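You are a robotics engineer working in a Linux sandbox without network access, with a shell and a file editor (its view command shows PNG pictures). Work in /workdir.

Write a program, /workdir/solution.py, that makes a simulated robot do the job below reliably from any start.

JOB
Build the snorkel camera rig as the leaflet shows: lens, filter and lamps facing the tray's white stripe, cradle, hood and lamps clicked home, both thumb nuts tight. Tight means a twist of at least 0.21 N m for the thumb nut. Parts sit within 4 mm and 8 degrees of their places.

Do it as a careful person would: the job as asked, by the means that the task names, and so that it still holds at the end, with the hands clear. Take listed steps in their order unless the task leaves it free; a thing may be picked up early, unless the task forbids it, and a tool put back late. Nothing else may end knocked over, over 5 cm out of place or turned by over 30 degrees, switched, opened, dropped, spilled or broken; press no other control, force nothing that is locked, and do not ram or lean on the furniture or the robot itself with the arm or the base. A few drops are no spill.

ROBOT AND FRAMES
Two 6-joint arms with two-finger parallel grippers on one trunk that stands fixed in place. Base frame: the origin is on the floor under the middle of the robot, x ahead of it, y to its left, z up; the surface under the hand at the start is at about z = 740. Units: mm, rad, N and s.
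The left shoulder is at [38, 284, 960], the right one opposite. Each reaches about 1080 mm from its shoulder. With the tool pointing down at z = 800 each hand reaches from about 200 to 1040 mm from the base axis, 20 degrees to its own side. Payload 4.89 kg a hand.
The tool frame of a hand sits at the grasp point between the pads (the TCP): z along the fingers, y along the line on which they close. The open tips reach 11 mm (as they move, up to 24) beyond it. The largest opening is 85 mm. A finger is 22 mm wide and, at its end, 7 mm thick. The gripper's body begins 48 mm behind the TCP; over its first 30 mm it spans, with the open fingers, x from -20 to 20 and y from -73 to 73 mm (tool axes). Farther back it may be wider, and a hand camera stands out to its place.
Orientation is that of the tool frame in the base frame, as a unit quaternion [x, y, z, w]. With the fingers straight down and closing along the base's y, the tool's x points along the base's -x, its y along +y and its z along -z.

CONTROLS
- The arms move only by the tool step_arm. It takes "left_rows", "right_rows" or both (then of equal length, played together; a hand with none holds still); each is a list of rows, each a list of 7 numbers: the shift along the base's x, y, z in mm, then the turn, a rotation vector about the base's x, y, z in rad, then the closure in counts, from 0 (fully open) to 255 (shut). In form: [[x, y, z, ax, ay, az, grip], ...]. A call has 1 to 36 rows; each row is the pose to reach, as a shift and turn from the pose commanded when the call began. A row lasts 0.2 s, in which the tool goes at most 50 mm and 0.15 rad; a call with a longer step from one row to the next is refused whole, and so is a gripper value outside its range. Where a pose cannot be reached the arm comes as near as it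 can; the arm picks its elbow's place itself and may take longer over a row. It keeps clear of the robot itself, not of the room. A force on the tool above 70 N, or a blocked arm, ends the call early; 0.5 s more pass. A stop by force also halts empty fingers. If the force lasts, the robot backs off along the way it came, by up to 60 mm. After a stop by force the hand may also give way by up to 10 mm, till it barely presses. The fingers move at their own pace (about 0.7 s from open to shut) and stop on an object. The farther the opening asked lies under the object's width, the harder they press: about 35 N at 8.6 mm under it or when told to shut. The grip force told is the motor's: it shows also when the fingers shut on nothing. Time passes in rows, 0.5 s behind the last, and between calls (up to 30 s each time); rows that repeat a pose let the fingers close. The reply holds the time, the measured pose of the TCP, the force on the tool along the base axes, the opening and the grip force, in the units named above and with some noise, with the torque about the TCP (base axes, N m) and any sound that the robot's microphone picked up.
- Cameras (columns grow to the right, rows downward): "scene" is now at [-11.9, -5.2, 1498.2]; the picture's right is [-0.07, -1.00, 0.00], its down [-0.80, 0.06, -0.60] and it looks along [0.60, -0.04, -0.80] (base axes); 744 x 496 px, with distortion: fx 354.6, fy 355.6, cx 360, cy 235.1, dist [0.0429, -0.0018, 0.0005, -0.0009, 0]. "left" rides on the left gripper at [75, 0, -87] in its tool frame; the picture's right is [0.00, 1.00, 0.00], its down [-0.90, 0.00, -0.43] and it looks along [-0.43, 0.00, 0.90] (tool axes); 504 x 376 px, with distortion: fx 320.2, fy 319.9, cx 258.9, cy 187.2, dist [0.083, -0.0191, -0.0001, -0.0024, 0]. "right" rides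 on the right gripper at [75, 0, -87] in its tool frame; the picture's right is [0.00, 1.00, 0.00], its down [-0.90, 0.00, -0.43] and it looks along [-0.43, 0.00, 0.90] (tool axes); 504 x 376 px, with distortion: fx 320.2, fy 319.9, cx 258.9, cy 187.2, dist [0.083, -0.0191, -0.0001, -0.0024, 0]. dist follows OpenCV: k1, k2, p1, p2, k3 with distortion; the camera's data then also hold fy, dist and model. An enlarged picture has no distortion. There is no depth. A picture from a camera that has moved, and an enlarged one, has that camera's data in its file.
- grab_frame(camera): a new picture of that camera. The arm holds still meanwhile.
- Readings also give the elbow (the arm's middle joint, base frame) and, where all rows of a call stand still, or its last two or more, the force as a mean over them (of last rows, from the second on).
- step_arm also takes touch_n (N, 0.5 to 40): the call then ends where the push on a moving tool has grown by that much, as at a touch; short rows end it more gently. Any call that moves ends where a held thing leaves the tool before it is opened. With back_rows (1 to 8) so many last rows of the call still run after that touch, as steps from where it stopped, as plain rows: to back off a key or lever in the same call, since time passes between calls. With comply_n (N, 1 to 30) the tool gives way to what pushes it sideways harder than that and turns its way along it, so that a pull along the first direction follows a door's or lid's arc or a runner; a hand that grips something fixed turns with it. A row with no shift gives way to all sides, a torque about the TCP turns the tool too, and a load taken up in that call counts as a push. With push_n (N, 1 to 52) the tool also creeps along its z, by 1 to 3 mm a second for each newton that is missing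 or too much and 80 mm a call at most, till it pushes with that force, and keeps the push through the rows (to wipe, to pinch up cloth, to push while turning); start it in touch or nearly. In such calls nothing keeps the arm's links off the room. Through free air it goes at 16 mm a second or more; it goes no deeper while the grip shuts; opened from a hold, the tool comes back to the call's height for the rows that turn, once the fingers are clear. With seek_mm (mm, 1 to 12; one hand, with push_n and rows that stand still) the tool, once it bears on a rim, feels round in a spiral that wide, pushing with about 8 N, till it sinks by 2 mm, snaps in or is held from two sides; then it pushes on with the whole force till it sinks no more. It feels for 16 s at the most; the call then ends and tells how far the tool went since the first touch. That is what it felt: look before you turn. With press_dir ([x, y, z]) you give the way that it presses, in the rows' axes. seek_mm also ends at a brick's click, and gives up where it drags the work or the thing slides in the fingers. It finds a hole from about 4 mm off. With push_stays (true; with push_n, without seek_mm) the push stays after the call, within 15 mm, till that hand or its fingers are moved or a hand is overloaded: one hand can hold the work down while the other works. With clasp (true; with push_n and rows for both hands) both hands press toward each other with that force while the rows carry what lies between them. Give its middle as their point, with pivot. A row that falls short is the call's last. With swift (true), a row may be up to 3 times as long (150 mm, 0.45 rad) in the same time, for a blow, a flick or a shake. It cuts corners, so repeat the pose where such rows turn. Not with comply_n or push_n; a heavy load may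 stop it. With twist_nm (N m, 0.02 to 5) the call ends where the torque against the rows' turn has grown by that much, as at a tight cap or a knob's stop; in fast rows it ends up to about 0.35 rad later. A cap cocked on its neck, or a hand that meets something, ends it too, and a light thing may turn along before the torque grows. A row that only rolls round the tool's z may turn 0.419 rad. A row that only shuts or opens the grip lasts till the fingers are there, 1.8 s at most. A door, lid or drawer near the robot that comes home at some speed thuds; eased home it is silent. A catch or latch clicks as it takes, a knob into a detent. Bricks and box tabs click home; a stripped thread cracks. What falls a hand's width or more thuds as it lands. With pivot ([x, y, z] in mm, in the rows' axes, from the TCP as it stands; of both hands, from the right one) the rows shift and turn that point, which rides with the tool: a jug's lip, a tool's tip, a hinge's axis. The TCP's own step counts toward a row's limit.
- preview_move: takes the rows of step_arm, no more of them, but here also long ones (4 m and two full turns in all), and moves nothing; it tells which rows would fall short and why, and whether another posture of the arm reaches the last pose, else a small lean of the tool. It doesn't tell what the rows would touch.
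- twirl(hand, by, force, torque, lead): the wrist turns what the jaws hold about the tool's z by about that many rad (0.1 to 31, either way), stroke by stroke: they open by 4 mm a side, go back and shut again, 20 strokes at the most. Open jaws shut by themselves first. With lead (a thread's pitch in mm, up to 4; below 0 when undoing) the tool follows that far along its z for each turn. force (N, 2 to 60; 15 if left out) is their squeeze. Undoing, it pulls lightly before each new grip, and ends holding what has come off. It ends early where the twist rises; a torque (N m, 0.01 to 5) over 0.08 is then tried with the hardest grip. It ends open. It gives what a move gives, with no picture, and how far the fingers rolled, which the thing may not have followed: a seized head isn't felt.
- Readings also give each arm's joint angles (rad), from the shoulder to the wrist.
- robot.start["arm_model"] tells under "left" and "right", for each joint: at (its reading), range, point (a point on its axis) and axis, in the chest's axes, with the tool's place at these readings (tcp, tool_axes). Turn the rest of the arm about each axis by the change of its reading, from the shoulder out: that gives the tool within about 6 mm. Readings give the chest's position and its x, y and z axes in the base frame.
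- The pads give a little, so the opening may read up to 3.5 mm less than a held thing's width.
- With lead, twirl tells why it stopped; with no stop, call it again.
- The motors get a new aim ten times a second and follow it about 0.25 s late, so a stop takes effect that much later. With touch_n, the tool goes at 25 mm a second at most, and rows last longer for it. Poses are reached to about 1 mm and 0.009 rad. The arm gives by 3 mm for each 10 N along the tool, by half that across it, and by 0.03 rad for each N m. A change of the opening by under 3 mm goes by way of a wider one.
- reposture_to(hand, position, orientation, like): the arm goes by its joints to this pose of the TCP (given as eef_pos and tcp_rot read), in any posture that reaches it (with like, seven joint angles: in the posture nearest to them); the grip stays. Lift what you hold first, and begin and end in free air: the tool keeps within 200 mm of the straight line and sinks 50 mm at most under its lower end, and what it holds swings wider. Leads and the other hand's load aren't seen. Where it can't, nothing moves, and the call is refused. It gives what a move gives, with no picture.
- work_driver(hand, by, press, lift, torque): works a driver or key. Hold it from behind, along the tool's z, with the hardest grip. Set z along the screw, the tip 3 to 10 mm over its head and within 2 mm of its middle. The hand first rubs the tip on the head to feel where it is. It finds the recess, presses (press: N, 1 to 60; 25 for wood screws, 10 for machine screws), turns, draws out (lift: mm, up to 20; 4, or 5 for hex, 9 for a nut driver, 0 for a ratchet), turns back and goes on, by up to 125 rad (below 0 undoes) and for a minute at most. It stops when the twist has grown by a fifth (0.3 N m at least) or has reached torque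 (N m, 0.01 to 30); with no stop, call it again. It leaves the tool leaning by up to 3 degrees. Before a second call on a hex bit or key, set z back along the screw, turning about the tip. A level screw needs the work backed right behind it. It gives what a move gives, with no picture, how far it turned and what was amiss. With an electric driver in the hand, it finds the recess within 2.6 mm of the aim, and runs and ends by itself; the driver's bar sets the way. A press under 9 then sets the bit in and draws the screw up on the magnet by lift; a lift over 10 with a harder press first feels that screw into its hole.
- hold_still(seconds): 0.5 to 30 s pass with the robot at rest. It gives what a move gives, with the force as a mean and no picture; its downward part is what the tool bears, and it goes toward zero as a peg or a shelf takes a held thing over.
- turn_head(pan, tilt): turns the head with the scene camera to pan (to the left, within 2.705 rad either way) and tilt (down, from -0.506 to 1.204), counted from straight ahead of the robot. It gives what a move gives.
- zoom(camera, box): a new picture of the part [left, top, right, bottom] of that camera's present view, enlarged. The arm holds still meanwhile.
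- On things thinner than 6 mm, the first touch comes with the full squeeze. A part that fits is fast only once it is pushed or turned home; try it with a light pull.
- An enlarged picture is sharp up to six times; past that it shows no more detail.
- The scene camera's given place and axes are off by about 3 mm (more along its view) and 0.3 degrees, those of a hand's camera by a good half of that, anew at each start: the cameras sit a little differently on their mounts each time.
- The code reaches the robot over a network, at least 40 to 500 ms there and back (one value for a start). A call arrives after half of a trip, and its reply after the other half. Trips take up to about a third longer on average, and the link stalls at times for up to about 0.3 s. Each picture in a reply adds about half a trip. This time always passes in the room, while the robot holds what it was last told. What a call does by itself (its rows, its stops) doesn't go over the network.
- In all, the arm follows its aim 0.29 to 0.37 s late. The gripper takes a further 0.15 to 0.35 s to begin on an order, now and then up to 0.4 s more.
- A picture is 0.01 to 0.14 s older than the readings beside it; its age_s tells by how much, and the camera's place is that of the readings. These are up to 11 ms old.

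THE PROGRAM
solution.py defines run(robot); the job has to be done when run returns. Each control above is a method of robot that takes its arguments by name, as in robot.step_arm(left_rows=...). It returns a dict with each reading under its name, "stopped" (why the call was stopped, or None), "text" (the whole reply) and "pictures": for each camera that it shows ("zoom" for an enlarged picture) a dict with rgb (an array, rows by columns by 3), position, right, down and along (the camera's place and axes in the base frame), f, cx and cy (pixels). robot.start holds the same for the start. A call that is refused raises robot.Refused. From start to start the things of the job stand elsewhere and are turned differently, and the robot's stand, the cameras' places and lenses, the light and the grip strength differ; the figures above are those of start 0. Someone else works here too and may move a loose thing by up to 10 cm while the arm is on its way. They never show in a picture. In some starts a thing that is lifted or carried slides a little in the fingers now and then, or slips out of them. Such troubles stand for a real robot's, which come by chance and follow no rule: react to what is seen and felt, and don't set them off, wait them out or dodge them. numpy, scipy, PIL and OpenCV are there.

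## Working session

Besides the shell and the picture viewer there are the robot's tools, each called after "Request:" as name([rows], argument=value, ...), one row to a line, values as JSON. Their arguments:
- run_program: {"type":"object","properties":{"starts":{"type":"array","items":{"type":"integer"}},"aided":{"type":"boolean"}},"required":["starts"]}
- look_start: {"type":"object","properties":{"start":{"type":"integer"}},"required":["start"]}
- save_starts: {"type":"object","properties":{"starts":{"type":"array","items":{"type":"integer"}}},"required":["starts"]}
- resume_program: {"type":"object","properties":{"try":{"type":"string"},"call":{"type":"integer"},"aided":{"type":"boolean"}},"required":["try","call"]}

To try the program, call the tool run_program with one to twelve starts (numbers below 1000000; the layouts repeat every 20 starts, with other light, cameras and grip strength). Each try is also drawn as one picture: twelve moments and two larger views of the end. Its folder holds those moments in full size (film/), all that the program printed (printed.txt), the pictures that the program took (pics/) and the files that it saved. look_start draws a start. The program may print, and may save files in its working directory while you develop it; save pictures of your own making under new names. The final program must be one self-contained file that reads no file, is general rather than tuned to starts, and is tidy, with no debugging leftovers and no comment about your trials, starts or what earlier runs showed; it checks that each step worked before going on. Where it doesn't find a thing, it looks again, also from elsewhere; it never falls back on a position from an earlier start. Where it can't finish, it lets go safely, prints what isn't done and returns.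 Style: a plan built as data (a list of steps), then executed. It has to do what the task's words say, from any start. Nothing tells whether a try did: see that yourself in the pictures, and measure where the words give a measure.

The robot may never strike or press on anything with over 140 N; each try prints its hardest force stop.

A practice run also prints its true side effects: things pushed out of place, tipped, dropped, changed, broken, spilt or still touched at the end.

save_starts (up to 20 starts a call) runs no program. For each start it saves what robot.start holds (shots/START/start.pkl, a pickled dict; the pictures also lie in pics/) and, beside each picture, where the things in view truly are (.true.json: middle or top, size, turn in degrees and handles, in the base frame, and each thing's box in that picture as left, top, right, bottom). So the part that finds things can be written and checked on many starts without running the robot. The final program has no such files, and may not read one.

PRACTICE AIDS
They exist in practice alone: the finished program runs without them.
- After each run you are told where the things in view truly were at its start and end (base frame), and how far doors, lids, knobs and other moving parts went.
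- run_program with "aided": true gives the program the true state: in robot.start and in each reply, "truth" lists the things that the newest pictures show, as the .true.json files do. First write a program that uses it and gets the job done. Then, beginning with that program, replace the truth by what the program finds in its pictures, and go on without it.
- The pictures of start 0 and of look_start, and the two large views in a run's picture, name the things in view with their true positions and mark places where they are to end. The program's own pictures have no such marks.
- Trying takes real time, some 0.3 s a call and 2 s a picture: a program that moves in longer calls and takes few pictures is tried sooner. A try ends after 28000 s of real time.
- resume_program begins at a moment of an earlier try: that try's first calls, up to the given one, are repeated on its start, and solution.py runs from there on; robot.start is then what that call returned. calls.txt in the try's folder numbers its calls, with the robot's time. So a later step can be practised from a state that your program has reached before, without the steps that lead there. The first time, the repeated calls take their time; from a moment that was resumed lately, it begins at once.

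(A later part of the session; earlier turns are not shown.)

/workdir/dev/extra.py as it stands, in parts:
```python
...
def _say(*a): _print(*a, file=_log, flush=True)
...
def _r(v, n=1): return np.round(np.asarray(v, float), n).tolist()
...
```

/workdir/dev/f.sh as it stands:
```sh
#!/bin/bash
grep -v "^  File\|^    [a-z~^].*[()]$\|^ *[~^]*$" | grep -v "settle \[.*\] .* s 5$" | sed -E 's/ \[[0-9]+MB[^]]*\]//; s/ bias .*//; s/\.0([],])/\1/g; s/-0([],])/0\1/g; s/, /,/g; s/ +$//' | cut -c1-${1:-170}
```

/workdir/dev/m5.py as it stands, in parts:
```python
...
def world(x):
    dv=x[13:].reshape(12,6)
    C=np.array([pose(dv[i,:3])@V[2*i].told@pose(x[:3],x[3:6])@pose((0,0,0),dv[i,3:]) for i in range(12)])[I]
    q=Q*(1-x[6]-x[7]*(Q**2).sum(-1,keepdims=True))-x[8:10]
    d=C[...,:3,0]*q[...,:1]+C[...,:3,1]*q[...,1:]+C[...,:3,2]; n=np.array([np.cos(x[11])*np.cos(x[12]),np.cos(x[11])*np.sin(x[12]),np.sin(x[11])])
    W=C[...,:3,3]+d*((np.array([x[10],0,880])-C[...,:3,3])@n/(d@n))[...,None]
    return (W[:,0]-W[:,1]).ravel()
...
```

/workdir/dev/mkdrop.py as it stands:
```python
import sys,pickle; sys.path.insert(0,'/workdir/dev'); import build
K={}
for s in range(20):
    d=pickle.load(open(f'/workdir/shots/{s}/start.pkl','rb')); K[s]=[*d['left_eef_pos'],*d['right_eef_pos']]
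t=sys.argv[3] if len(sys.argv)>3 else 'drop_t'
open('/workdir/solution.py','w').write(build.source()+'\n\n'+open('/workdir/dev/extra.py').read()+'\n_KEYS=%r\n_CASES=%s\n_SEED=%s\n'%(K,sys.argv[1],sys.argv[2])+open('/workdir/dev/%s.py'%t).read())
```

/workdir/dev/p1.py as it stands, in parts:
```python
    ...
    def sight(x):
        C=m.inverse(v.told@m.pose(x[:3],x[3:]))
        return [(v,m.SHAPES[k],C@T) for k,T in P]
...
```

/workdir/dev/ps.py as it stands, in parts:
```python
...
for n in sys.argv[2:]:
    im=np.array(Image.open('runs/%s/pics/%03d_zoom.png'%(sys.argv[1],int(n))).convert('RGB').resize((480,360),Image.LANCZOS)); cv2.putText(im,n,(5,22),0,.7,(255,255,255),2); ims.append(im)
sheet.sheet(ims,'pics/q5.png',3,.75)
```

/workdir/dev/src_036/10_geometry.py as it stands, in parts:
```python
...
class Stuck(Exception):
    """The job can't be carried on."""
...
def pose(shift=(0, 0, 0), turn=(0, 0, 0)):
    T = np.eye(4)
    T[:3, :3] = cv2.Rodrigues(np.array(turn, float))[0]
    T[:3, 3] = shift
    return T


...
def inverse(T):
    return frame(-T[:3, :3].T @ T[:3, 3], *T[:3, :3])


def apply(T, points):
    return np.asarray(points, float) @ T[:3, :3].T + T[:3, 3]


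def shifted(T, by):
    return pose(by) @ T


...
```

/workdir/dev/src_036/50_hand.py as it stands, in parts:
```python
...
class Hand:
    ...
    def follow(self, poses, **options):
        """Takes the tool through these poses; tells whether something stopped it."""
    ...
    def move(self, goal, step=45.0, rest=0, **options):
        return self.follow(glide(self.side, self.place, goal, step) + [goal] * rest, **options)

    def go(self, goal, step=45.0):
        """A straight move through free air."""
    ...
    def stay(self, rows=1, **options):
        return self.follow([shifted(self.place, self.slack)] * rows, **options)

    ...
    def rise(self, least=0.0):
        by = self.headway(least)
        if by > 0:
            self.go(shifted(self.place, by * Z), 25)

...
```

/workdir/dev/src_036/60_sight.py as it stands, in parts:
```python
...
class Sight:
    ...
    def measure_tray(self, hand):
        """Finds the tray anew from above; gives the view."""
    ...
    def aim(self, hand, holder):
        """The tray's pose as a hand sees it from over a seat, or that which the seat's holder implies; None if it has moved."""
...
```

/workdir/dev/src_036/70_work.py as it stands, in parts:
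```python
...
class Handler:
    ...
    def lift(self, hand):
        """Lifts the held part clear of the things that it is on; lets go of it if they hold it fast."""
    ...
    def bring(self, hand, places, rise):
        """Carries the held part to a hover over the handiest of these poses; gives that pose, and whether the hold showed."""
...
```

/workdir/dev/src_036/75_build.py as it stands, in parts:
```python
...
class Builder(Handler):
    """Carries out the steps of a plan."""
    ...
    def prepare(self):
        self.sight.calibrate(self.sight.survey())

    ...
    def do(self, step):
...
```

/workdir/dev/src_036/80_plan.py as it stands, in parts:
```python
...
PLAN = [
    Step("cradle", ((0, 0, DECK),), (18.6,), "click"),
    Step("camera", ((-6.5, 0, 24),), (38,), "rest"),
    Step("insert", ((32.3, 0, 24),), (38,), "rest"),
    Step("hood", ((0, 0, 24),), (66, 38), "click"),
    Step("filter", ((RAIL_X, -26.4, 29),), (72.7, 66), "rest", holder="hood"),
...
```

```bash
cd /workdir && cat src/40_world.py; ls runs/036_start204/pics | tr '\n' ' ' | sed 's/_zoom.png//g; s/[0-9]*_zoom.json//g' | cut -c1-1500
```

```text
# ----------------------------------------------------------------------------
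# What is known of the table, and the room that it leaves to the arms
# ----------------------------------------------------------------------------

CLEAR = 15.0    # least gap to any thing on the way
SAG = 10.0      # more room under a load, which may slide down in the fingers
CRUISE = 85.0   # least height over the table on the way


@dataclass(eq=False)
class Thing:
    kind: str
    local: np.ndarray = None    # its pose in its carrier's frame; None while it is not found
    carrier: object = None      # the stand, the tray or a hand; None for the table
    doubt: float = 3.0          # how much extra room it is given
    studied: bool = False       # whether a close look has told which way it faces
    upset: bool = False         # whether it lies otherwise than upright on the table or in its slot
    leads: tuple = ()           # points round which to look for it, while it is in question how it lies
    last: np.ndarray = field(default_factory=lambda: np.eye(4))     # its pose when that came into question

    @property
    def shape(self):
        return SHAPES[self.kind]

    @property
    def place(self):
        if self.carrier is None:
            return self.local
        return None if self.carrier.place is None else self.carrier.place @ self.local

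    def put(self, place, carrier=None):
        self.carrier, self.local = carrier, place if carrier is None else inverse(carrier.place) @ place

    def question(self):
        if self.place is not None:
            self.last, self.leads = self.place, (apply(self.place, self.shape.middle), *self.leads)

    def lose(self):
        self.question()
        self.put(None)


class World:
    def __init__(self):
        self.level = 740.0
        self.caution = 1.0      # the share of each thing's doubt that is kept clear
        self.outline = ConvexHull(grid((450, 800), (-450, 450))).equations
        self.leaflet, self.tray, self.stand = Thing("leaflet", doubt=4), Thing("tray"), Thing("stand", doubt=0)
        loose = ["hood", "cradle", "camera"] + [kind for kind in ("lamp", "float", "grip", "weight", "nut") for _ in range(2)]
        self.things = [self.leaflet, self.tray, Thing("bar"), self.stand, *map(Thing, loose),
                       *[Thing(kind, slot, self.stand, 0) for kind, slot in SLOTS.items()]]

    def known(self, *but):
        return [thing for thing in self.things if thing.place is not None and thing not in but]

    def carried_by(self, carrier):
        return [thing for thing in self.things if thing.carrier is carrier]

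    def loose(self, kind):
        return [thing for thing in self.things if thing.kind == kind and thing.carrier is not self.tray]

    def whole(self, thing):
        """The shape of a thing with all that it carries."""
        extra = [solid.moved(part.local) for part in self.carried_by(thing) for solid in part.shape.solids]
        return Shape(*thing.shape.solids, *extra) if extra else thing.shape

    def inland(self, points):
        """How far inside the table's edge these points lie."""
        return -(points[:, :2] @ self.outline[:, :2].T + self.outline[:, 2]).max(1)

    def clearance(self, part):
        """A function that tells how far points lie, in the plane, from all but this part and from the table's edge."""
        taken = cKDTree(np.vstack([apply(thing.place, thing.shape.cloud) for thing in self.known(part)]
                                  + [lead for thing in self.things if thing is not part for lead in thing.leads])[:, :2])
        return lambda points: np.minimum(taken.query(points[:, :2])[0], self.inland(points))

    def free_spots(self, part, count):
        """Open places on the table, those in easy reach of both hands first."""
        spots = grid(np.arange(380, 800, 30.0), np.arange(-390, 391, 30.0), [self.level])
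        free = self.clearance(part)(spots)
        cost, chosen = norm(spots[:, :2] - (540, 0)) - 4 * free.clip(None, part.shape.radius + 80), []
        for _ in range(count):
            chosen.append(spots[cost.argmin()])
            cost[norm(spots - chosen[-1]) < 70] = np.inf
        return chosen

    def slots(self, part):
        """The poses that a part can have in the stand."""
        return [self.stand.place @ SLOTS[part.kind] @ pose(turn=turn * Z) for turn in (0, np.pi) if part.kind in SLOTS]

    def rests(self, part, bottom=np.inf):
        """Gives lists of poses in which a part can be left, with their carrier.

        Upright comes first, then on an end or a side, and last as it is, with what holds it reaching down to `bottom`."""
        shape, spots, clearance = part.shape, self.free_spots(part, 5), self.clearance(part)
        if part.kind == "filter":
            yield self.slots(part), self.stand
        for quarter_turns in [[0 * X], [Y], [2 * X]] if part.kind in ROUND else [[0 * X], [Y, -Y], [X, -X], [2 * X]]:
            lying = [pose(turn=turn * np.pi / 2) @ pose(-shape.middle) for turn in quarter_turns]
            half = abs(lying[0][:3, :3]) @ shape.half
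            if half[:2].min() > 0.15 * half[2]:
                yaws = [0] if part.kind in ROUND and abs(lying[0][2, 2]) > 0.5 else ALL_ROUND[::3]
                places = [pose(spot + half[2] * Z, yaw * Z) @ T for spot in spots for yaw in yaws for T in lying]
                yield [T for T in places if clearance(apply(T, shape.cloud[::7])).min() > 20], None
        foot = (*apply(part.place, shape.middle)[:2], min(shape.bottom(part.place), bottom))
        yield [shifted(part.place, spot - foot) for spot in self.free_spots(part, 9)], None


def glide(side, A, B, step=45.0, turn=0.14):
    """Poses from A (left out) to B along a straight line, turning the way that the wrist allows."""
    first, last = Posture(side, A), Posture(side, B)
    roughly = last.roll + last.swing - first.roll - first.swing
    spin = roughly + wrap(np.arctan2(*B[1::-1, 1]) - np.arctan2(*A[1::-1, 1]) - roughly)
    rest = turn_between(A, pose(turn=-spin * Z) @ B)
    count = int(max(norm(B[:3, 3] - A[:3, 3]) / step, np.hypot(abs(spin) + abs(rest[2]), norm(rest[:2])) / turn)) + 1
    poses = []
    for share in np.arange(1, count + 1) / count:
        T = pose(turn=share * spin * Z) @ pose(turn=share * rest) @ A
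        T[:3, 3] = A[:3, 3] + share * (B[:3, 3] - A[:3, 3])
        poses.append(T)
    return poses


class Space:
    """Tells where one hand can be, with the thing that it holds, if any, as (shape, pose in the tool frame)."""

    def __init__(self, side, world, *but):
        self.side, self.level, self.tray = side, world.level, world.tray
        self.clouds = [(apply(thing.place, thing.shape.cloud), world.caution * thing.doubt) for thing in world.known(*but)]
        self.lows = np.array([points.min(0) for points, _ in self.clouds]).reshape(-1, 3)
        self.highs = np.array([points.max(0) for points, _ in self.clouds]).reshape(-1, 3)

    def near(self, corners, reach):
        """The points and doubts of the things that may come within a reach of the box round these corners."""
        apart = np.maximum(self.lows - corners.max(0), corners.min(0) - self.highs).max(1)
        return [self.clouds[k] for k in np.flatnonzero(apart < reach)]

    def gap(self, shape, T):
        gaps, back = [30], inverse(T)
        for points, doubt in self.near(apply(T, shape.corners), 35):
            local = apply(back, points)
            local = local[(abs(local - shape.middle) < shape.half + 35).all(1)]
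            if len(local):
                gaps.append(shape.distance(local).min() - doubt)
        return min(gaps)

    def can_lie(self, shape, T):
        """Whether a shape with this pose is borne by the table or a thing, and not sunk into the table or the tray."""
        height = shape.bottom(T) - self.level
        sunk = height < -7 or self.tray.shape.distance(apply(inverse(self.tray.place) @ T, shape.cloud)).min() < -4.5
        return not sunk and (height < 4 or self.gap(shape, T) < 5)

    def room(self, T, opening, load=None):
        """The least gap between the hand and the things, up to 30 mm; under zero if the arm can't be there."""
        posture = Posture(self.side, T)
        if posture.spare < 0:
            return posture.spare
        gaps = [self.gap(hand_shape(round(opening)), T), apply(T, LENS_BOX.corners)[:, 2].min() - self.level - 5]
        if load:
            gaps.append(self.gap(load[0], shifted(T @ load[1], -SAG * Z)))
        for a, b, radius in posture.limbs:
            gaps.append(min(a[2], b[2]) - radius - self.level - 10)
            for points, doubt in self.near(np.array([a, b]), radius + 35):
                out = points - a
                out -= (out @ (b - a) / norm(b - a) ** 2).clip(0, 1)[:, None] * (b - a)
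                gaps.append(norm(out).min() - doubt - radius)
        return min(gaps)

    def height(self, T, opening, load=None):
        bottom = hand_shape(round(opening)).bottom(T)
        return (min(bottom, load[0].bottom(T @ load[1])) if load else bottom) - self.level

    def hover(self, T, rise, opening, load=None):
        """The lowest pose, at least that far over T, from which the hand may travel; None if there is none."""
        rise = max(rise, CRUISE - self.height(T, opening, load))
        for above in (shifted(T, (rise + more) * Z) for more in range(0, 141, 15)):
            if self.room(above, opening) < 0:
                break
            if self.room(above, opening, load) >= CLEAR:
                return above
        return None

    def effort(self, T, rise, openings, load):
        """How awkward it is to come straight down to T and to work there; infinite if it can't be done."""
        if T[2, 2] > -0.45 or self.height(T, min(openings)) < -2:
            return np.inf
        opening, room = max(openings), min(self.room(T, opening) for opening in openings)
        above = self.hover(T, rise, opening, load) if room > 0.3 else None
        if above is None:
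            return np.inf
        room = min(room, *[self.room(T + share * (above - T), opening) for share in (0.15, 0.35, 0.65)])
        spare = min(Posture(self.side, T).spare, Posture(self.side, above).spare)
        return 8 / (min(room, 25) + 3) + 25 / (spare + 10) + 0.1 * abs(Posture(self.side, T).roll) if room > 0.3 else np.inf

    def route(self, start, goal, opening, load=None):
        """The corners of a free way from start to goal."""
        ends = (start, goal)
        gap = max(min(CLEAR, *[self.room(T, opening, load) for T in ends]) - 3, 0)
        height = min(CRUISE, *[self.height(T, opening, load) for T in ends]) - 3

        def free(A, B):
            return all(self.room(T, opening, load) >= gap and self.height(T, opening, load) >= height
                       for T in glide(self.side, A, B, 25, 0.12))

        def raised(T, top, inward):
            towards = unit((BASES[self.side] - T[:3, 3]) * (1, 1, 0))
            return shifted(T, max(top - T[2, 3], 0) * Z + inward * towards)

        def at_ease(T):
            out = (wrist_of(T) - BASES[self.side]) * (1, 1, 0)
            return shifted(T, 520 * unit(out) - out)

        ways, long_ways = [[]], []
        for inward, top in itertools.product((0, 50, 130, -80), self.level + np.array([200, 250, 300, 370])):
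            A, B = (raised(T, top, inward) for T in ends)
            halfway = [frame((A[:3, 3] + B[:3, 3]) / 2, *T[:3, :3].T) for T in ends]
            ways += [[A, B], [A, *halfway, B]]
            long_ways += [[A, *map(at_ease, [A, B]), B], [A, *map(at_ease, [A, *halfway, B]), B]]
        for way in ways + long_ways:
            legs = list(zip([start, *way], [*way, goal]))
            if all(free(*leg) for leg in legs):
                return [B for A, B in legs if not (way and np.allclose(A, B))]
        raise NoWay(f"the {self.side} hand has no free way")

    def vantage(self, target, distance, yaw, tilt, opening, load=None):
        """A pose from which the hand's camera faces the target, about as asked; None if there is none."""
        changes = grid(np.radians(np.arange(-180, 180, 20)), (0, -0.25, -0.5), (0, 40, 90, 160))
        for turn, dip, farther in changes[np.argsort(abs(changes) @ (1, 1.5, 0.005), kind="stable")]:
            T = tool_pose(target, yaw + turn, max(tilt + dip, -0.7))
            T = shifted(T, target - apply(T @ LENS_MOUNT, (distance + farther) * Z))
            if (Posture(self.side, T).spare > 15 and self.height(T, opening, load) >= CRUISE
                    and self.room(T, opening, load) >= 25):
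                return T
        return None
000_left.json 000_left.png 000_right.json 000_right.png 000_scene.json 000_scene.png  005  006  007  008  011  013  016  017  022  025  027  028  033  035  039  049  050  062  065  067  071  080  081  091  094  097  104  105  115  117  120  123  132  133  146  148  152  159  160  170  173  177  185  186  201  206  209  218  219  232  234  237  244  245  262  265  266  279  281  284  291  292  303  305  309  316  317  337  338  339  340  342  344  347  349  352  355  364  372  374  376  380  383  390  391  416  417  418  419  421  423  425  427  431  434  446  447  448  449  452  454  456  458  460  463  476  477  478  479  481  483  485  487  490  493  508  509  510  511  513  515  517  519  522  525  537  538  539  540  542  544  546  548  552  555 
```

```bash
cd /workdir && cat > dev/bar_t.py <<'EOF'
# experiment: what the torque tells when an end of the bar bears on a rim
def run(robot):
    B = Builder(robot); B.prepare(); step = PLAN[7]; rng = np.random.default_rng(int(robot.start['left_eef_pos'][0] * 10))
    def seat(hand, step, seat):
        tray = B.world.tray
        for k in range(8):
            place, shown = B.bring(hand, [tray.place @ pose(seat)], step.rise(seat))
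            local, seen = inverse(tray.place) @ place, B.sight.aim(hand, None)
            place = seen @ local
            err = rng.uniform(-1, 1, 3) * (1, 1.3, 2) * (k % 2)
            if k == 6: err = np.array([0, 0, 4.0])
            _say('=== attempt', k, _r(err, 2))
            part = hand.held
            def P(hn, hf, dx=0, yn=0, yf=0):
                dx, yn, yf = err + (dx, yn, yf)
                return place @ pose((dx, (yn + yf) / 2, (hn + hf) / 2 - seat[2]), (0, (hf - hn) / 236, (yn - yf) / 236)) @ inverse(part.local)
            def ft():
                r = B.link.readings
                return np.concatenate([place[:3, :3].T @ r[hand.side + '_ft_force'], place[:3, :3].T @ r[hand.side + '_ft_torque']])
            def say(what, base):
                d = ft() - base; ends = apply(inverse(place) @ part.place, [(118, 0, 98), (-118, 0, 98)]) - [(118, 0, 0), (-118, 0, 0)]
                _say('=== ', what, 'dF', _r(d[:3]), 'dT', _r(d[3:], 2), 'near', _r(ends[0]), 'far', _r(ends[1])); return d
            hand.go(shifted(P(190, 190), (hand.place[2, 3] - P(190, 190)[2, 3]) * Z))
            ok = True
            for rim in step.rims:
                hand.move(P(rim + 5, rim + 5), 4, touch_n=5); hand.stay(3); base = ft()
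                hand.follow([P(rim + 5, h) for h in np.linspace(rim + 3, rim - 6, 6)], touch_n=5); say('far dipped %d' % rim, base)
                hand.stay(3); d = say('far still', base)
                for r in (1.5, 2.5, 3.5, 5):
                    if abs(d[4]) < 0.05: break
                    hand.follow([P(rim + 5, rim - 6, min(r / 2, 1.2) * np.sin(a / 2), 0, r * np.sin(a)) for a in np.arange(1, 17) * np.pi / 4] + 3 * [P(rim + 5, rim - 6)])
                    d = say('far wiggled %.1f' % r, base)
                if abs(d[4]) >= 0.08: ok = False; break
                t = hand.follow([P(h, rim - 6) for h in np.linspace(rim + 3, rim - 4, 5)], touch_n=5); say('near dipped %d %s' % (rim, t), base)
                hand.stay(3); d = say('near still', base)
                for r in (1.0, 1.5, 2):
                    if abs(d[4]) < 0.06 and not t: break
                    t = False
                    hand.follow([P(rim - 3, rim - 6, r * np.cos(a), r * np.sin(a)) for a in np.arange(1, 13) * np.pi / 6] + 3 * [P(rim - 3, rim - 6)])
                    d = say('near wiggled %.1f' % r, base)
                if abs(d[4]) >= 0.12: ok = False; break
            if ok:
                t = hand.move(P(105, 105), 3, touch_n=5); hand.stay(3); say('END %s' % t, base)
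            else: _say('=== gave up')
            B.lift(hand); B.sight.measure_tray(hand)
        raise Stuck('end')
    B.seat = seat
    try: B.do(step)
    except Exception as e: _say(_tb.format_exc() if str(e) != 'end' else 'end')
EOF
python dev/mkdrop.py "{}" 1 bar_t
```

```text
(no output)
```

Request:
run_program(starts=[204,104,1,7], aided=true)

```text
start 204: the program ran to its end; ended at 1178 s after 543 calls; force stops 0; side effects: none; picture: runs/037_start204/film.png
truly, at the start (base frame, mm): camera tray middle [719.0, 60.0, 822.0], turned -90.0 degrees; snorkel camera middle [977.0, 338.0, 761.0], turned -91.0 degrees; anti-fog insert middle [903.0, 365.0, 766.0], turned -84.0 degrees; dive filter middle [865.0, 362.0, 775.0], turned -84.0 degrees; bridge bar middle [828.0, -22.0, 745.0], turned -85.0 degrees; trim weight middle [703.0, -147.0, 746.0], turned 121.0 degrees; hand grip middle [894.0, 77.0, 776.0], turned 91.0 degrees; foam float middle [616.0, -24.0, 754.0], turned 74.0 degrees; trim weight middle [806.0, -327.0, 746.0], turned 72.0 degrees; hand grip middle [569.0, -129.0, 776.0], turned -64.0 degrees; foam float middle [676.0, -282.0, 754.0], turned 138.0 degrees; housing cradle middle [758.0, 316.0, 752.0], turned -103.0 degrees; housing hood middle [655.0, 460.0, 771.0], turned -156.0 degrees; thumb nut middle [878.0, -372.0, 747.0], turned 106.0 degrees; dive lamp middle [652.0, -365.0, 761.0], turned 175.0 degrees; thumb nut middle [596.0, -214.0, 747.0], turned -154.0 degrees
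truly, at the end (base frame, mm): camera tray middle [666.0, 79.0, 822.0], turned -99.0 degrees; snorkel camera middle [977.0, 338.0, 761.0], turned -91.0 degrees; anti-fog insert middle [903.0, 365.0, 766.0], turned -84.0 degrees; dive filter middle [865.0, 362.0, 775.0], turned -84.0 degrees; bridge bar middle [728.0, 74.0, 745.0], turned -99.0 degrees; trim weight middle [703.0, -147.0, 746.0], turned 121.0 degrees; hand grip middle [894.0, 77.0, 776.0], turned 91.0 degrees; foam float middle [578.0, -29.0, 754.0], turned 68.0 degrees; trim weight middle [806.0, -327.0, 746.0], turned 72.0 degrees; hand grip middle [569.0, -129.0, 776.0], turned -64.0 degrees; foam float middle [676.0, -282.0, 754.0], turned 138.0 degrees; housing cradle middle [758.0, 316.0, 752.0], turned -103.0 degrees; housing hood middle [655.0, 460.0, 771.0], turned -156.0 degrees; thumb nut middle [878.0, -372.0, 747.0], turned 106.0 degrees; dive lamp middle [652.0, -365.0, 761.0], turned 175.0 degrees; thumb nut middle [596.0, -214.0, 747.0], turned -154.0 degrees
bar: the bar is caught
bar: the bar is caught
bar: the bar is caught
bar: the bar is caught
bar: the bar is caught

start 104: the program ran to its end; ended at 1447 s after 623 calls; force stops 0; side effects: rig bridge is still touched; picture: runs/037_start104/film.png
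truly, at the start (base frame, mm): camera tray middle [719.0, 60.0, 822.0], turned -90.0 degrees; snorkel camera middle [977.0, 338.0, 761.0], turned -91.0 degrees; anti-fog insert middle [903.0, 365.0, 766.0], turned -84.0 degrees; dive filter middle [865.0, 362.0, 775.0], turned -84.0 degrees; bridge bar middle [828.0, -22.0, 745.0], turned -85.0 degrees; trim weight middle [703.0, -147.0, 746.0], turned 121.0 degrees; hand grip middle [894.0, 77.0, 776.0], turned 91.0 degrees; foam float middle [616.0, -24.0, 754.0], turned 74.0 degrees; trim weight middle [806.0, -327.0, 746.0], turned 72.0 degrees; hand grip middle [569.0, -129.0, 776.0], turned -64.0 degrees; foam float middle [676.0, -282.0, 754.0], turned 138.0 degrees; housing cradle middle [758.0, 316.0, 752.0], turned -103.0 degrees; housing hood middle [655.0, 460.0, 771.0], turned -156.0 degrees; thumb nut middle [878.0, -372.0, 747.0], turned 106.0 degrees; dive lamp middle [652.0, -365.0, 761.0], turned 175.0 degrees; thumb nut middle [596.0, -214.0, 747.0], turned -154.0 degrees
truly, at the end (base frame, mm): camera tray middle [714.0, 43.0, 822.0], turned -87.0 degrees; snorkel camera middle [977.0, 338.0, 761.0], turned -91.0 degrees; anti-fog insert middle [903.0, 365.0, 766.0], turned -84.0 degrees; dive filter middle [865.0, 362.0, 775.0], turned -84.0 degrees; bridge bar middle [703.0, 43.0, 1002.0], turned 3.0 degrees; trim weight middle [703.0, -147.0, 746.0], turned 121.0 degrees; hand grip middle [894.0, 77.0, 776.0], turned 91.0 degrees; foam float middle [616.0, -24.0, 754.0], turned 74.0 degrees; trim weight middle [806.0, -327.0, 746.0], turned 72.0 degrees; hand grip middle [569.0, -129.0, 776.0], turned -64.0 degrees; foam float middle [676.0, -282.0, 754.0], turned 138.0 degrees;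 housing cradle middle [758.0, 316.0, 752.0], turned -103.0 degrees; housing hood middle [655.0, 460.0, 771.0], turned -156.0 degrees; thumb nut middle [878.0, -372.0, 747.0], turned 106.0 degrees; dive lamp middle [652.0, -365.0, 761.0], turned 175.0 degrees; thumb nut middle [596.0, -214.0, 747.0], turned -154.0 degrees
bar: the bar is caught
bar: the bar is caught
bar: the bar is caught
bar: the bar has moved

start 1: the program ran to its end; ended at 1128 s after 512 calls; force stops 0; side effects: rig bridge is still touched; picture: runs/037_start1/film.png
truly, at the start (base frame, mm): camera tray middle [698.0, 128.0, 822.0], turned 80.0 degrees; snorkel camera middle [839.0, 426.0, 761.0], turned -147.0 degrees; anti-fog insert middle [739.0, 445.0, 766.0], turned -101.0 degrees; dive filter middle [701.0, 452.0, 775.0], turned -101.0 degrees; bridge bar middle [811.0, 53.0, 745.0], turned -94.0 degrees; trim weight middle [575.0, 120.0, 746.0], turned 105.0 degrees; hand grip middle [677.0, -182.0, 776.0], turned -162.0 degrees; foam float middle [478.0, 92.0, 754.0], turned -55.0 degrees; trim weight middle [739.0, -232.0, 746.0], turned -22.0 degrees; hand grip middle [877.0, -233.0, 776.0], turned -36.0 degrees; foam float middle [594.0, -407.0, 754.0], turned 49.0 degrees; housing cradle middle [462.0, 232.0, 752.0], turned -143.0 degrees; housing hood middle [599.0, 461.0, 771.0], turned 87.0 degrees; thumb nut middle [631.0, -237.0, 747.0], turned 177.0 degrees; dive lamp middle [794.0, -359.0, 761.0], turned 113.0 degrees; thumb nut middle [709.0, -99.0, 747.0], turned -121.0 degrees
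truly, at the end (base frame, mm): camera tray middle [716.0, 145.0, 822.0], turned 95.0 degrees; snorkel camera middle [839.0, 426.0, 761.0], turned -147.0 degrees; anti-fog insert middle [739.0, 445.0, 766.0], turned -101.0 degrees; dive filter middle [701.0, 452.0, 775.0], turned -101.0 degrees; bridge bar middle [716.0, 144.0, 940.0], turned 95.0 degrees; trim weight middle [575.0, 120.0, 746.0], turned 105.0 degrees; hand grip middle [677.0, -182.0, 776.0], turned -162.0 degrees; foam float middle [478.0, 92.0, 754.0], turned -55.0 degrees; trim weight middle [739.0, -232.0, 746.0], turned -22.0 degrees; hand grip middle [877.0, -233.0, 776.0], turned -36.0 degrees; foam float middle [594.0, -407.0, 754.0], turned 49.0 degrees; housing cradle middle [462.0, 232.0, 752.0], turned -143.0 degrees; housing hood middle [599.0, 461.0, 771.0], turned 87.0 degrees; thumb nut middle [631.0, -237.0, 747.0], turned 177.0 degrees; dive lamp middle [794.0, -359.0, 761.0], turned 113.0 degrees; thumb nut middle [709.0, -99.0, 747.0], turned -121.0 degrees
bar: the bar is caught
bar: the bar is caught
bar: no bar is to be seen
bar: the bar has moved

start 7: the program ran to its end; ended at 1065 s after 444 calls; force stops 0; side effects: rig bridge is still touched; picture: runs/037_start7/film.png
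truly, at the start (base frame, mm): camera tray middle [548.0, -54.0, 822.0], turned 9.0 degrees; snorkel camera middle [407.0, 172.0, 761.0], turned -158.0 degrees; anti-fog insert middle [709.0, 316.0, 766.0], turned -83.0 degrees; dive filter middle [671.0, 311.0, 775.0], turned -83.0 degrees; bridge bar middle [806.0, 30.0, 745.0], turned -99.0 degrees; trim weight middle [436.0, -195.0, 746.0], turned -158.0 degrees; hand grip middle [513.0, -239.0, 776.0], turned -16.0 degrees; foam float middle [597.0, -200.0, 754.0], turned -169.0 degrees; trim weight middle [749.0, -256.0, 746.0], turned -62.0 degrees; hand grip middle [874.0, -306.0, 776.0], turned -61.0 degrees; foam float middle [697.0, -375.0, 754.0], turned -101.0 degrees; housing cradle middle [597.0, 82.0, 752.0], turned -62.0 degrees; housing hood middle [560.0, 298.0, 771.0], turned -15.0 degrees; thumb nut middle [660.0, -202.0, 747.0], turned 170.0 degrees; dive lamp middle [777.0, -457.0, 761.0], turned 80.0 degrees; thumb nut middle [685.0, -257.0, 747.0], turned 141.0 degrees
truly, at the end (base frame, mm): camera tray middle [543.0, -18.0, 826.0], turned 35.0 degrees; snorkel camera middle [407.0, 172.0, 761.0], turned -158.0 degrees; anti-fog insert middle [709.0, 316.0, 766.0], turned -83.0 degrees; dive filter middle [671.0, 311.0, 775.0], turned -83.0 degrees; bridge bar middle [539.0, -15.0, 937.0], turned -145.0 degrees; trim weight middle [436.0, -195.0, 746.0], turned -158.0 degrees; hand grip middle [513.0, -239.0, 776.0], turned -16.0 degrees; foam float middle [597.0, -200.0, 754.0], turned -169.0 degrees; foam float middle [697.0, -375.0, 754.0], turned -101.0 degrees; housing cradle middle [593.0, 130.0, 752.0], turned -58.0 degrees; housing hood middle [560.0, 298.0, 771.0], turned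 -15.0 degrees; thumb nut middle [660.0, -202.0, 747.0], turned 170.0 degrees; dive lamp middle [777.0, -457.0, 761.0], turned 80.0 degrees; thumb nut middle [685.0, -257.0, 747.0], turned 141.0 degrees; dive lamp middle [512.0, 85.0, 761.0], turned 177.0 degrees
bar: the bar is caught
bar: the bar is caught
bar: the bar has moved
bar: the tray is not where it was
bar: the tray is not where it was
```

```bash
cd /workdir && for s in 204 7; do echo "--- $s"; grep -E "^(===|###)" runs/037_start$s/log.txt | dev/f.sh 130 | sed 's/^=== *//' | head -62; done
```

```text
--- 204
attempt 0 [0,0,0]
far dipped 164 dF [0.7,-0.9,0.1] dT [0.04,0.01,0.01] near [-4.1,0.4,169.5] far [-3.8,-1.1,158.6]
far still dF [-0.1,-0.1,-0.3] dT [0.03,-0.05,0.02] near [-4.3,0.6,169.8] far [-4,-0.9,158.5]
near dipped 164 False dF [0.2,-0.6,0.4] dT [0.02,0,-0.01] near [-0.7,-0.6,159.4] far [-0.7,-0.5,157.1]
near still dF [0,-0.1,0.8] dT [0.04,-0.03,-0.03] near [-0.8,-0.7,159.6] far [-0.8,-0.6,157.3]
far dipped 136 dF [0.1,-0.3,-0.4] dT [0.06,-0.02,0.01] near [-3.8,0.2,140.4] far [-3.6,0.6,130.8]
far still dF [-1.1,0,-0.9] dT [0.06,0.02,0.02] near [-4.2,0.6,140.5] far [-4,0.4,129.9]
near dipped 136 False dF [0,-0.7,-1.2] dT [0.03,-0.01,0.03] near [-0.7,-0.5,132] far [-0.7,-0.4,130.4]
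near still dF [-0.2,-0.1,-0.1] dT [0.03,0,0] near [-0.8,-0.5,132.1] far [-0.8,-0.4,130.5]
END False dF [-1,-0.5,-0.2] dT [0.06,-0.03,0.01] near [0.1,-0.3,105.4] far [0.1,-0.2,104.8]
attempt 1 [-0.02,0.07,-1.6]
far dipped 164 dF [-1.8,-0.7,-0.5] dT [0,0.01,-0.04] near [-3.8,0.1,168.9] far [-3.5,-0.8,158.5]
far still dF [-0.2,0,-0.1] dT [0.04,0.02,-0.03] near [-3.7,0.1,169] far [-3.4,-0.8,158.6]
near dipped 164 False dF [-0.9,-0.5,-1.3] dT [-0.01,-0.01,-0.01] near [-1.4,-0.5,160.8] far [-1.4,-2,157.3]
near still dF [-0.8,0.2,-0.6] dT [0.01,-0.02,0.01] near [-1.6,-0.5,160.8] far [-1.6,-2,157.3]
far dipped 136 dF [-0.3,0.2,-0.3] dT [0.01,0,0.01] near [-4.1,0.1,140.4] far [-3.8,-1.4,130]
far still dF [0.9,0.4,0] dT [0.04,-0.01,0.01] near [-4.1,0.1,140.5] far [-3.8,-1.4,130.1]
near dipped 136 False dF [0.4,0.1,-0.1] dT [-0.01,-0.04,0] near [-1.5,0.5,132.7] far [-1.5,-1,129.6]
near still dF [0.2,0.7,-0.5] dT [0.02,0.01,-0.01] near [-1.5,0.4,132.7] far [-1.5,-1.1,129.6]
END False dF [0,-0.3,0.1] dT [0.07,0,0.03] near [0.4,-0.7,104.5] far [0.5,-2.2,105.8]
attempt 2 [0,0,0]
far dipped 164 dF [-0.5,-1.5,-0.2] dT [0.03,0,-0.01] near [-4.4,-0.3,169.2] far [-4.2,-1,158]
far still dF [-0.3,0.1,0.6] dT [0,-0.03,0.03] near [-4.4,-0.2,169.6] far [-4.2,-0.9,158.1]
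near dipped 164 False dF [0.2,0.5,-0.5] dT [0,0.02,0.04] near [-1.4,-0.3,159.4] far [-1.4,-1.3,157.9]
near still dF [-1,-0.5,0.2] dT [-0.03,-0.02,0.06] near [-1.4,-0.3,159.4] far [-1.4,-1.3,157.9]
far dipped 136 dF [0.3,-1.7,1.2] dT [-0.01,-0.02,-0.05] near [-4.9,0.2,141.5] far [-4.5,0.1,129.3]
far still dF [0.1,-2,0.6] dT [-0.01,-0.06,-0.09] near [-5,0.2,141.4] far [-4.6,0.1,129.2]
far wiggled 1.5 dF [-0.1,-2.4,0.9] dT [-0.03,0.04,-0.05] near [-4.5,-0.2,140.7] far [-4.3,0.4,129.9]
near dipped 136 False dF [-0.3,-3,-0.4] dT [-0.02,-0.02,-0.13] near [-1.1,1,132.6] far [-1.1,0.3,130.1]
near still dF [0.5,-3.9,0.1] dT [-0.06,-0.02,-0.13] near [-1.1,1,132.6] far [-1.1,0.3,130.1]
END False dF [-0.2,-1.9,0.1] dT [-0.03,-0.03,-0.05] near [0.4,-0.6,104.2] far [0.4,-0.6,104.4]
attempt 3 [0.6,0.14,-1.46]
far dipped 164 dF [-0.9,0.8,2.4] dT [0.04,0.33,0.01] near [-3.5,0.1,168.3] far [-3.4,-3.1,159.9]
far still dF [-1.2,1.3,3.1] dT [0.01,0.33,0.01] near [-3.4,0.2,168.3] far [-3.3,-3,159.9]
far wiggled 1.5 dF [-2.7,0.9,0.3] dT [0.04,0.02,-0.07] near [-5.1,-0.1,169.7] far [-4.7,-1.4,155.6]
near dipped 164 False dF [-0.3,0.7,0.5] dT [-0.01,-0.02,0.01] near [0.5,0.6,159.7] far [0.5,-0.6,158.3]
near still dF [0.1,1.4,0.2] dT [0.02,0,0] near [0.3,0.5,159.8] far [0.3,-0.7,158.4]
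far dipped 136 dF [0.8,-0.5,-0.1] dT [-0.06,-0.02,0.02] near [-3.9,0.6,140.4] far [-3.6,-0.7,129.7]
far still dF [1.2,0.2,0.1] dT [-0.06,0.02,0.02] near [-3.8,0.6,140.4] far [-3.5,-0.7,129.7]
near dipped 136 False dF [0.9,1.3,-0.1] dT [-0.05,0.05,-0.08] near [-0.7,-0.7,132.3] far [-0.6,-2.5,128.5]
near still dF [0.8,0.1,-0.7] dT [-0.01,0,-0.07] near [-0.7,-0.8,132.3] far [-0.6,-2.6,128.5]
END False dF [0,0.3,-0.2] dT [-0.06,0,-0.02] near [1,0.8,105.2] far [1,-1.5,105.8]
attempt 4 [0,0,0]
far dipped 164 dF [-0.1,0,0.6] dT [0,0.03,0.01] near [-4.5,-1,168.7] far [-4.3,-0.8,157.6]
far still dF [0.7,0.2,0.6] dT [-0.01,0,-0.05] near [-4.4,-0.9,168.6] far [-4.2,-0.7,158.2]
near dipped 164 False dF [0,0.3,0.5] dT [0.04,-0.01,-0.03] near [-1.4,0.1,160.3] far [-1.4,0.2,156.5]
near still dF [0.1,-0.3,1.3] dT [0.03,-0.03,-0.02] near [-1.4,0.1,160.4] far [-1.4,0.2,156.6]
far dipped 136 dF [0,-0.9,-0.8] dT [0.04,-0.02,0.04] near [-4,-0.1,140.8] far [-3.8,0,130.9]
far still dF [0.2,-0.2,-1.4] dT [0.07,0.01,0.05] near [-3.7,-0.1,140.6] far [-3.5,0,131.4]
near dipped 136 False dF [-0.1,0.2,-1] dT [0.04,0.01,0.05] near [-1.3,0.3,131.7] far [-1.3,0.3,128.9]
near still dF [0.6,0.2,-1.1] dT [0.04,0.01,0.03] near [-1.4,0.3,131.7] far [-1.4,0.3,128.9]
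END False dF [-1.1,-0.6,-0.7] dT [0.06,0.01,0.03] near [-0.4,-0.2,105.2] far [-0.4,-0.1,104.4]
attempt 5 [-0.86,-0.38,0.25]
far dipped 164 dF [0.6,0.6,0] dT [0,-0.03,-0.05] near [-5.5,-0.2,169.1] far [-5.2,-0.7,157.6]
far still dF [1,0.6,0] dT [0,-0.08,-0.07] near [-5.5,-0.3,169.1] far [-5.2,-0.8,157.6]
far wiggled 1.5 dF [-0.1,-0.5,-0.1] dT [-0.02,-0.04,-0.04] near [-5,-1,168.7] far [-4.8,0.2,159.3]
near dipped 164 False dF [-0.1,0.9,0] dT [0.03,-0.02,-0.08] near [-1.4,0,160.2] far [-1.3,1.1,157]
near still dF [0.6,0.6,0.5] dT [0.02,-0.02,-0.05] near [-1.5,0,159.8] far [-1.4,1.1,156.6]
far dipped 136 dF [-0.6,0.1,0.9] dT [0,0.29,-0.02] near [-4.8,-0.4,140.9] far [-4.6,0.4,131.1]
far still dF [-0.7,-0.7,1.9] dT [-0.02,0.32,-0.03] near [-4.8,-0.3,140.7] far [-4.6,0.5,130.9]
far wiggled 1.5 dF [-0.3,-0.8,0.3] dT [0,0,-0.01] near [-5.8,-0.7,140.7] far [-5.5,0.2,128.6]
near dipped 136 False dF [0.7,-0.8,0.1] dT [-0.01,0.04,-0.01] near [-1.5,-0.6,132.2] far [-1.4,0.6,129.7]
--- 7
attempt 0 [0,0,0]
far dipped 164 dF [0,-0.4,-0.2] dT [-0.02,0.01,0] near [-3.9,1,169] far [-3.6,-0.1,158.3]
far still dF [-0.9,-0.3,-0.2] dT [-0.05,0.03,0.04] near [-4.1,1.2,169.1] far [-3.8,0.1,158]
near dipped 164 False dF [-0.2,-0.8,0.1] dT [0,0,-0.02] near [-0.1,-0.7,160.1] far [-0.1,0.2,158]
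near still dF [0.6,-0.5,-0.2] dT [-0.03,0.06,0.01] near [-0.1,-0.8,160] far [-0.1,0.1,157.9]
far dipped 136 dF [-3.7,-0.7,0.1] dT [-0.01,0.04,-0.05] near [-3.7,-0.3,139.9] far [-3.5,-1.4,130.5]
far still dF [-2.5,-0.7,0.2] dT [-0.01,0.11,-0.02] near [-3.7,-0.3,139.8] far [-3.5,-1.4,130.4]
far wiggled 1.5 dF [-1.8,0.3,0.6] dT [-0.06,0.03,0.03] near [-5.2,0.4,142.1] far [-4.9,-0.3,129.2]
near dipped 136 False dF [0.9,0.3,0.1] dT [-0.07,0.03,-0.03] near [-0.4,-0.5,131.4] far [-0.4,-1.1,128.8]
near still dF [-1.4,-0.4,1] dT [-0.01,0.01,0.01] near [-0.5,-0.5,131.4] far [-0.5,-1.1,128.8]
END False dF [-0.3,0,0.3] dT [-0.04,-0.01,0.08] near [0.4,-0.3,104.9] far [0.4,1,105.6]
attempt 1 [-0.97,0.2,1.53]
far dipped 164 dF [0.1,0,2.4] dT [0.01,0.49,-0.05] near [-5.2,-0.4,170] far [-5,2.7,161.6]
far still dF [0.8,-1,2.3] dT [-0.01,0.29,-0.02] near [-5.4,0,169.2] far [-5.2,2.5,160.8]
far wiggled 1.5 dF [1.3,-0.7,-0.1] dT [-0.02,0.01,0.02] near [-6.4,-0.3,169.2] far [-6.1,0.9,157]
near dipped 164 False dF [0.4,-0.5,-0.5] dT [0,0.05,-0.01] near [-1.7,0.2,159.1] far [-1.7,1.3,156.9]
near still dF [1.2,-0.5,0.7] dT [0.01,0.03,-0.02] near [-1.8,0.2,159.2] far [-1.8,0.8,156.4]
far dipped 136 dF [1.4,0,-0.2] dT [0,-0.07,-0.18] near [-5.6,-0.1,141.4] far [-5.3,1.5,130.2]
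far still dF [1.5,-0.5,-0.3] dT [0.01,-0.04,-0.17] near [-5.6,-0.1,141.4] far [-5.3,1.5,130.2]
near dipped 136 False dF [1.6,-0.2,0.5] dT [-0.04,-0.07,-0.04] near [-1.5,0.5,132.5] far [-1.5,1.2,130.7]
near still dF [0.9,-0.2,0] dT [-0.03,0,-0.04] near [-1.5,0.5,132.4] far [-1.5,1.2,130.6]
END True dF [0.9,1.1,-0.1] dT [0,-0.12,-0.21] near [-0.6,-0.3,129.1] far [-0.6,1.8,128.2]
attempt 2 [0,0,0]
far dipped 164 dF [1.1,-0.2,-0.2] dT [0.04,0,0.03] near [-4.9,0.2,168.4] far [-4.6,-0.6,157]
far still dF [-0.1,-0.3,-0.3] dT [0.08,0.04,-0.04] near [-4.9,0.5,168.6] far [-4.6,-0.3,157.2]
near dipped 164 False dF [-0.3,-0.2,-0.5] dT [0.06,0.04,0.01] near [-1.6,-0.4,160.9] far [-1.6,-0.2,158.9]
near still dF [0.7,-0.1,-0.4] dT [0.04,0,0] near [-1.8,-0.3,160.9] far [-1.8,-0.1,158.5]
far dipped 136 dF [0.8,-0.4,0.7] dT [0.02,0.01,0.02] near [-3.9,0.2,141.1] far [-3.7,0.4,130.2]
far still dF [1.3,-0.5,0.4] dT [0.05,-0.01,0.01] near [-3.9,0.1,141.4] far [-3.7,0.3,130.5]
near dipped 136 False dF [0.9,-0.7,0.3] dT [0,0.02,0.01] near [-0.7,-0.2,131.4] far [-0.7,0,129.5]
near still dF [0.5,-1.6,0.7] dT [0.01,0.03,-0.02] near [-0.7,-0.1,131.4] far [-0.7,0.1,129.5]
END False dF [-0.1,-0.8,0] dT [0.01,0.01,0.03] near [-1,0,105.2] far [-1,0.2,104.7]
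attempt 3 [0.27,-0.08,-0.22]
far dipped 164 dF [-0.7,-0.2,0.2] dT [-0.01,-0.02,-0.01] near [-4.7,0.3,168.9] far [-4.5,1.1,158.1]
far still dF [-1.3,-0.2,-0.2] dT [0.02,0,0] near [-4.6,0.2,169.1] far [-4.4,1.1,158.3]
near dipped 164 False dF [-0.8,0.6,-0.3] dT [0.01,0.02,-0.02] near [-0.3,-0.4,160.4] far [-0.3,-0.9,156.6]
near still dF [-0.1,0.4,-0.9] dT [-0.02,0.02,-0.05] near [-0.3,-0.3,160.4] far [-0.3,-0.8,156.6]
far dipped 136 dF [0.2,1.1,0.2] dT [0.01,0,0.04] near [-3.5,-0.2,140.6] far [-3.3,-0.2,131.8]
far still dF [0.3,1.6,-0.4] dT [0.02,0,0.03] near [-3.6,-0.1,141.1] far [-3.4,-0.2,131.8]
near dipped 136 False dF [-0.3,0.5,0.4] dT [0.01,-0.04,0.02] near [-0.7,0.2,132.1] far [-0.7,0.1,129.8]
near still dF [0.5,1.4,-0.1] dT [-0.01,-0.04,0.01] near [-0.7,0.3,132] far [-0.7,0.2,129.7]
END False dF [-0.5,0.8,-0.5] dT [0.01,-0.01,0.05] near [-0.2,0.1,104.5] far [-0.2,0,104.6]
attempt 4 [0,0,0]
far dipped 164 dF [1.4,0,-0.6] dT [0.03,-0.04,0.03] near [-4.4,0.3,168.4] far [-4.1,-0.5,158.1]
far still dF [1.6,0.2,-0.2] dT [-0.01,-0.02,0.02] near [-4.4,0.3,168.5] far [-4.2,-0.5,158.2]
near dipped 164 False dF [1.1,0.4,0.4] dT [0,0.03,0.03] near [-1.5,-0.9,160.5] far [-1.5,0.2,158.3]
near still dF [1.4,0.6,0] dT [0,0,0.04] near [-1.5,-0.9,160.5] far [-1.5,0.2,158.3]
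far dipped 136 dF [-1.7,-0.2,0.7] dT [-0.02,0.04,-0.05] near [-4.4,-0.8,140.5] far [-4.1,0.3,130.5]
far still dF [-2.1,-0.4,-0.1] dT [0,0.03,-0.01] near [-4.6,-0.8,140.6] far [-4.3,0.3,130.6]
near dipped 136 False dF [-1.9,-0.9,3.3] dT [-0.02,-0.17,-0.09] near [-1.4,0.3,134.5] far [-1.4,-0.6,130.3]
near still dF [-1.9,-0.1,3.1] dT [0.01,-0.17,-0.09] near [-1.5,0.3,134] far [-1.4,-1,129.8]
near wiggled 1.0 dF [-3.6,-3.4,-1.5] dT [-0.03,0.05,0.07] near [-0.2,0.2,130.8] far [-0.2,0.8,129.4]
END False dF [-0.9,0.3,0.5] dT [-0.03,0.06,0.01] near [-0.2,-0.3,105] far [-0.2,0.7,104.1]
attempt 5 [-0.8,-0.28,1.55]
far dipped 164 dF [1.3,-0.3,0.6] dT [-0.02,0.02,0.01] near [-4.4,-0.8,169] far [-4.2,0.9,159.7]
far still dF [1,0.2,-0.5] dT [-0.02,0.01,0] near [-4.6,-0.9,169.3] far [-4.3,0.8,159.5]
near dipped 164 False dF [0.4,-1.6,0.1] dT [-0.06,-0.04,0.2] near [-1.7,-0.5,160] far [-1.7,1.2,157.2]
near still dF [0.4,-1.3,-0.6] dT [-0.08,-0.02,0.2] near [-1.9,-0.7,160.4] far [-1.9,1.1,157.2]
far dipped 136 dF [-3,-0.3,-1.1] dT [0.06,0.05,0.02] near [-3.3,-0.3,140.6] far [-3.2,1.4,135.1]
far still dF [-1.4,0,-0.1] dT [0.04,0.23,0] near [-3.8,-0.3,141.8] far [-3.7,1.4,134.9]
far wiggled 1.5 dF [-2.8,-1,0.8] dT [0,0.37,0.07] near [-5.4,-0.5,141.1] far [-5.2,1.3,130.2]
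far wiggled 2.5 dF [-3.3,-1.7,-0.3] dT [0,0.01,0.26] near [-5.5,-0.6,140.1] far [-5.2,1.6,128.4]
```

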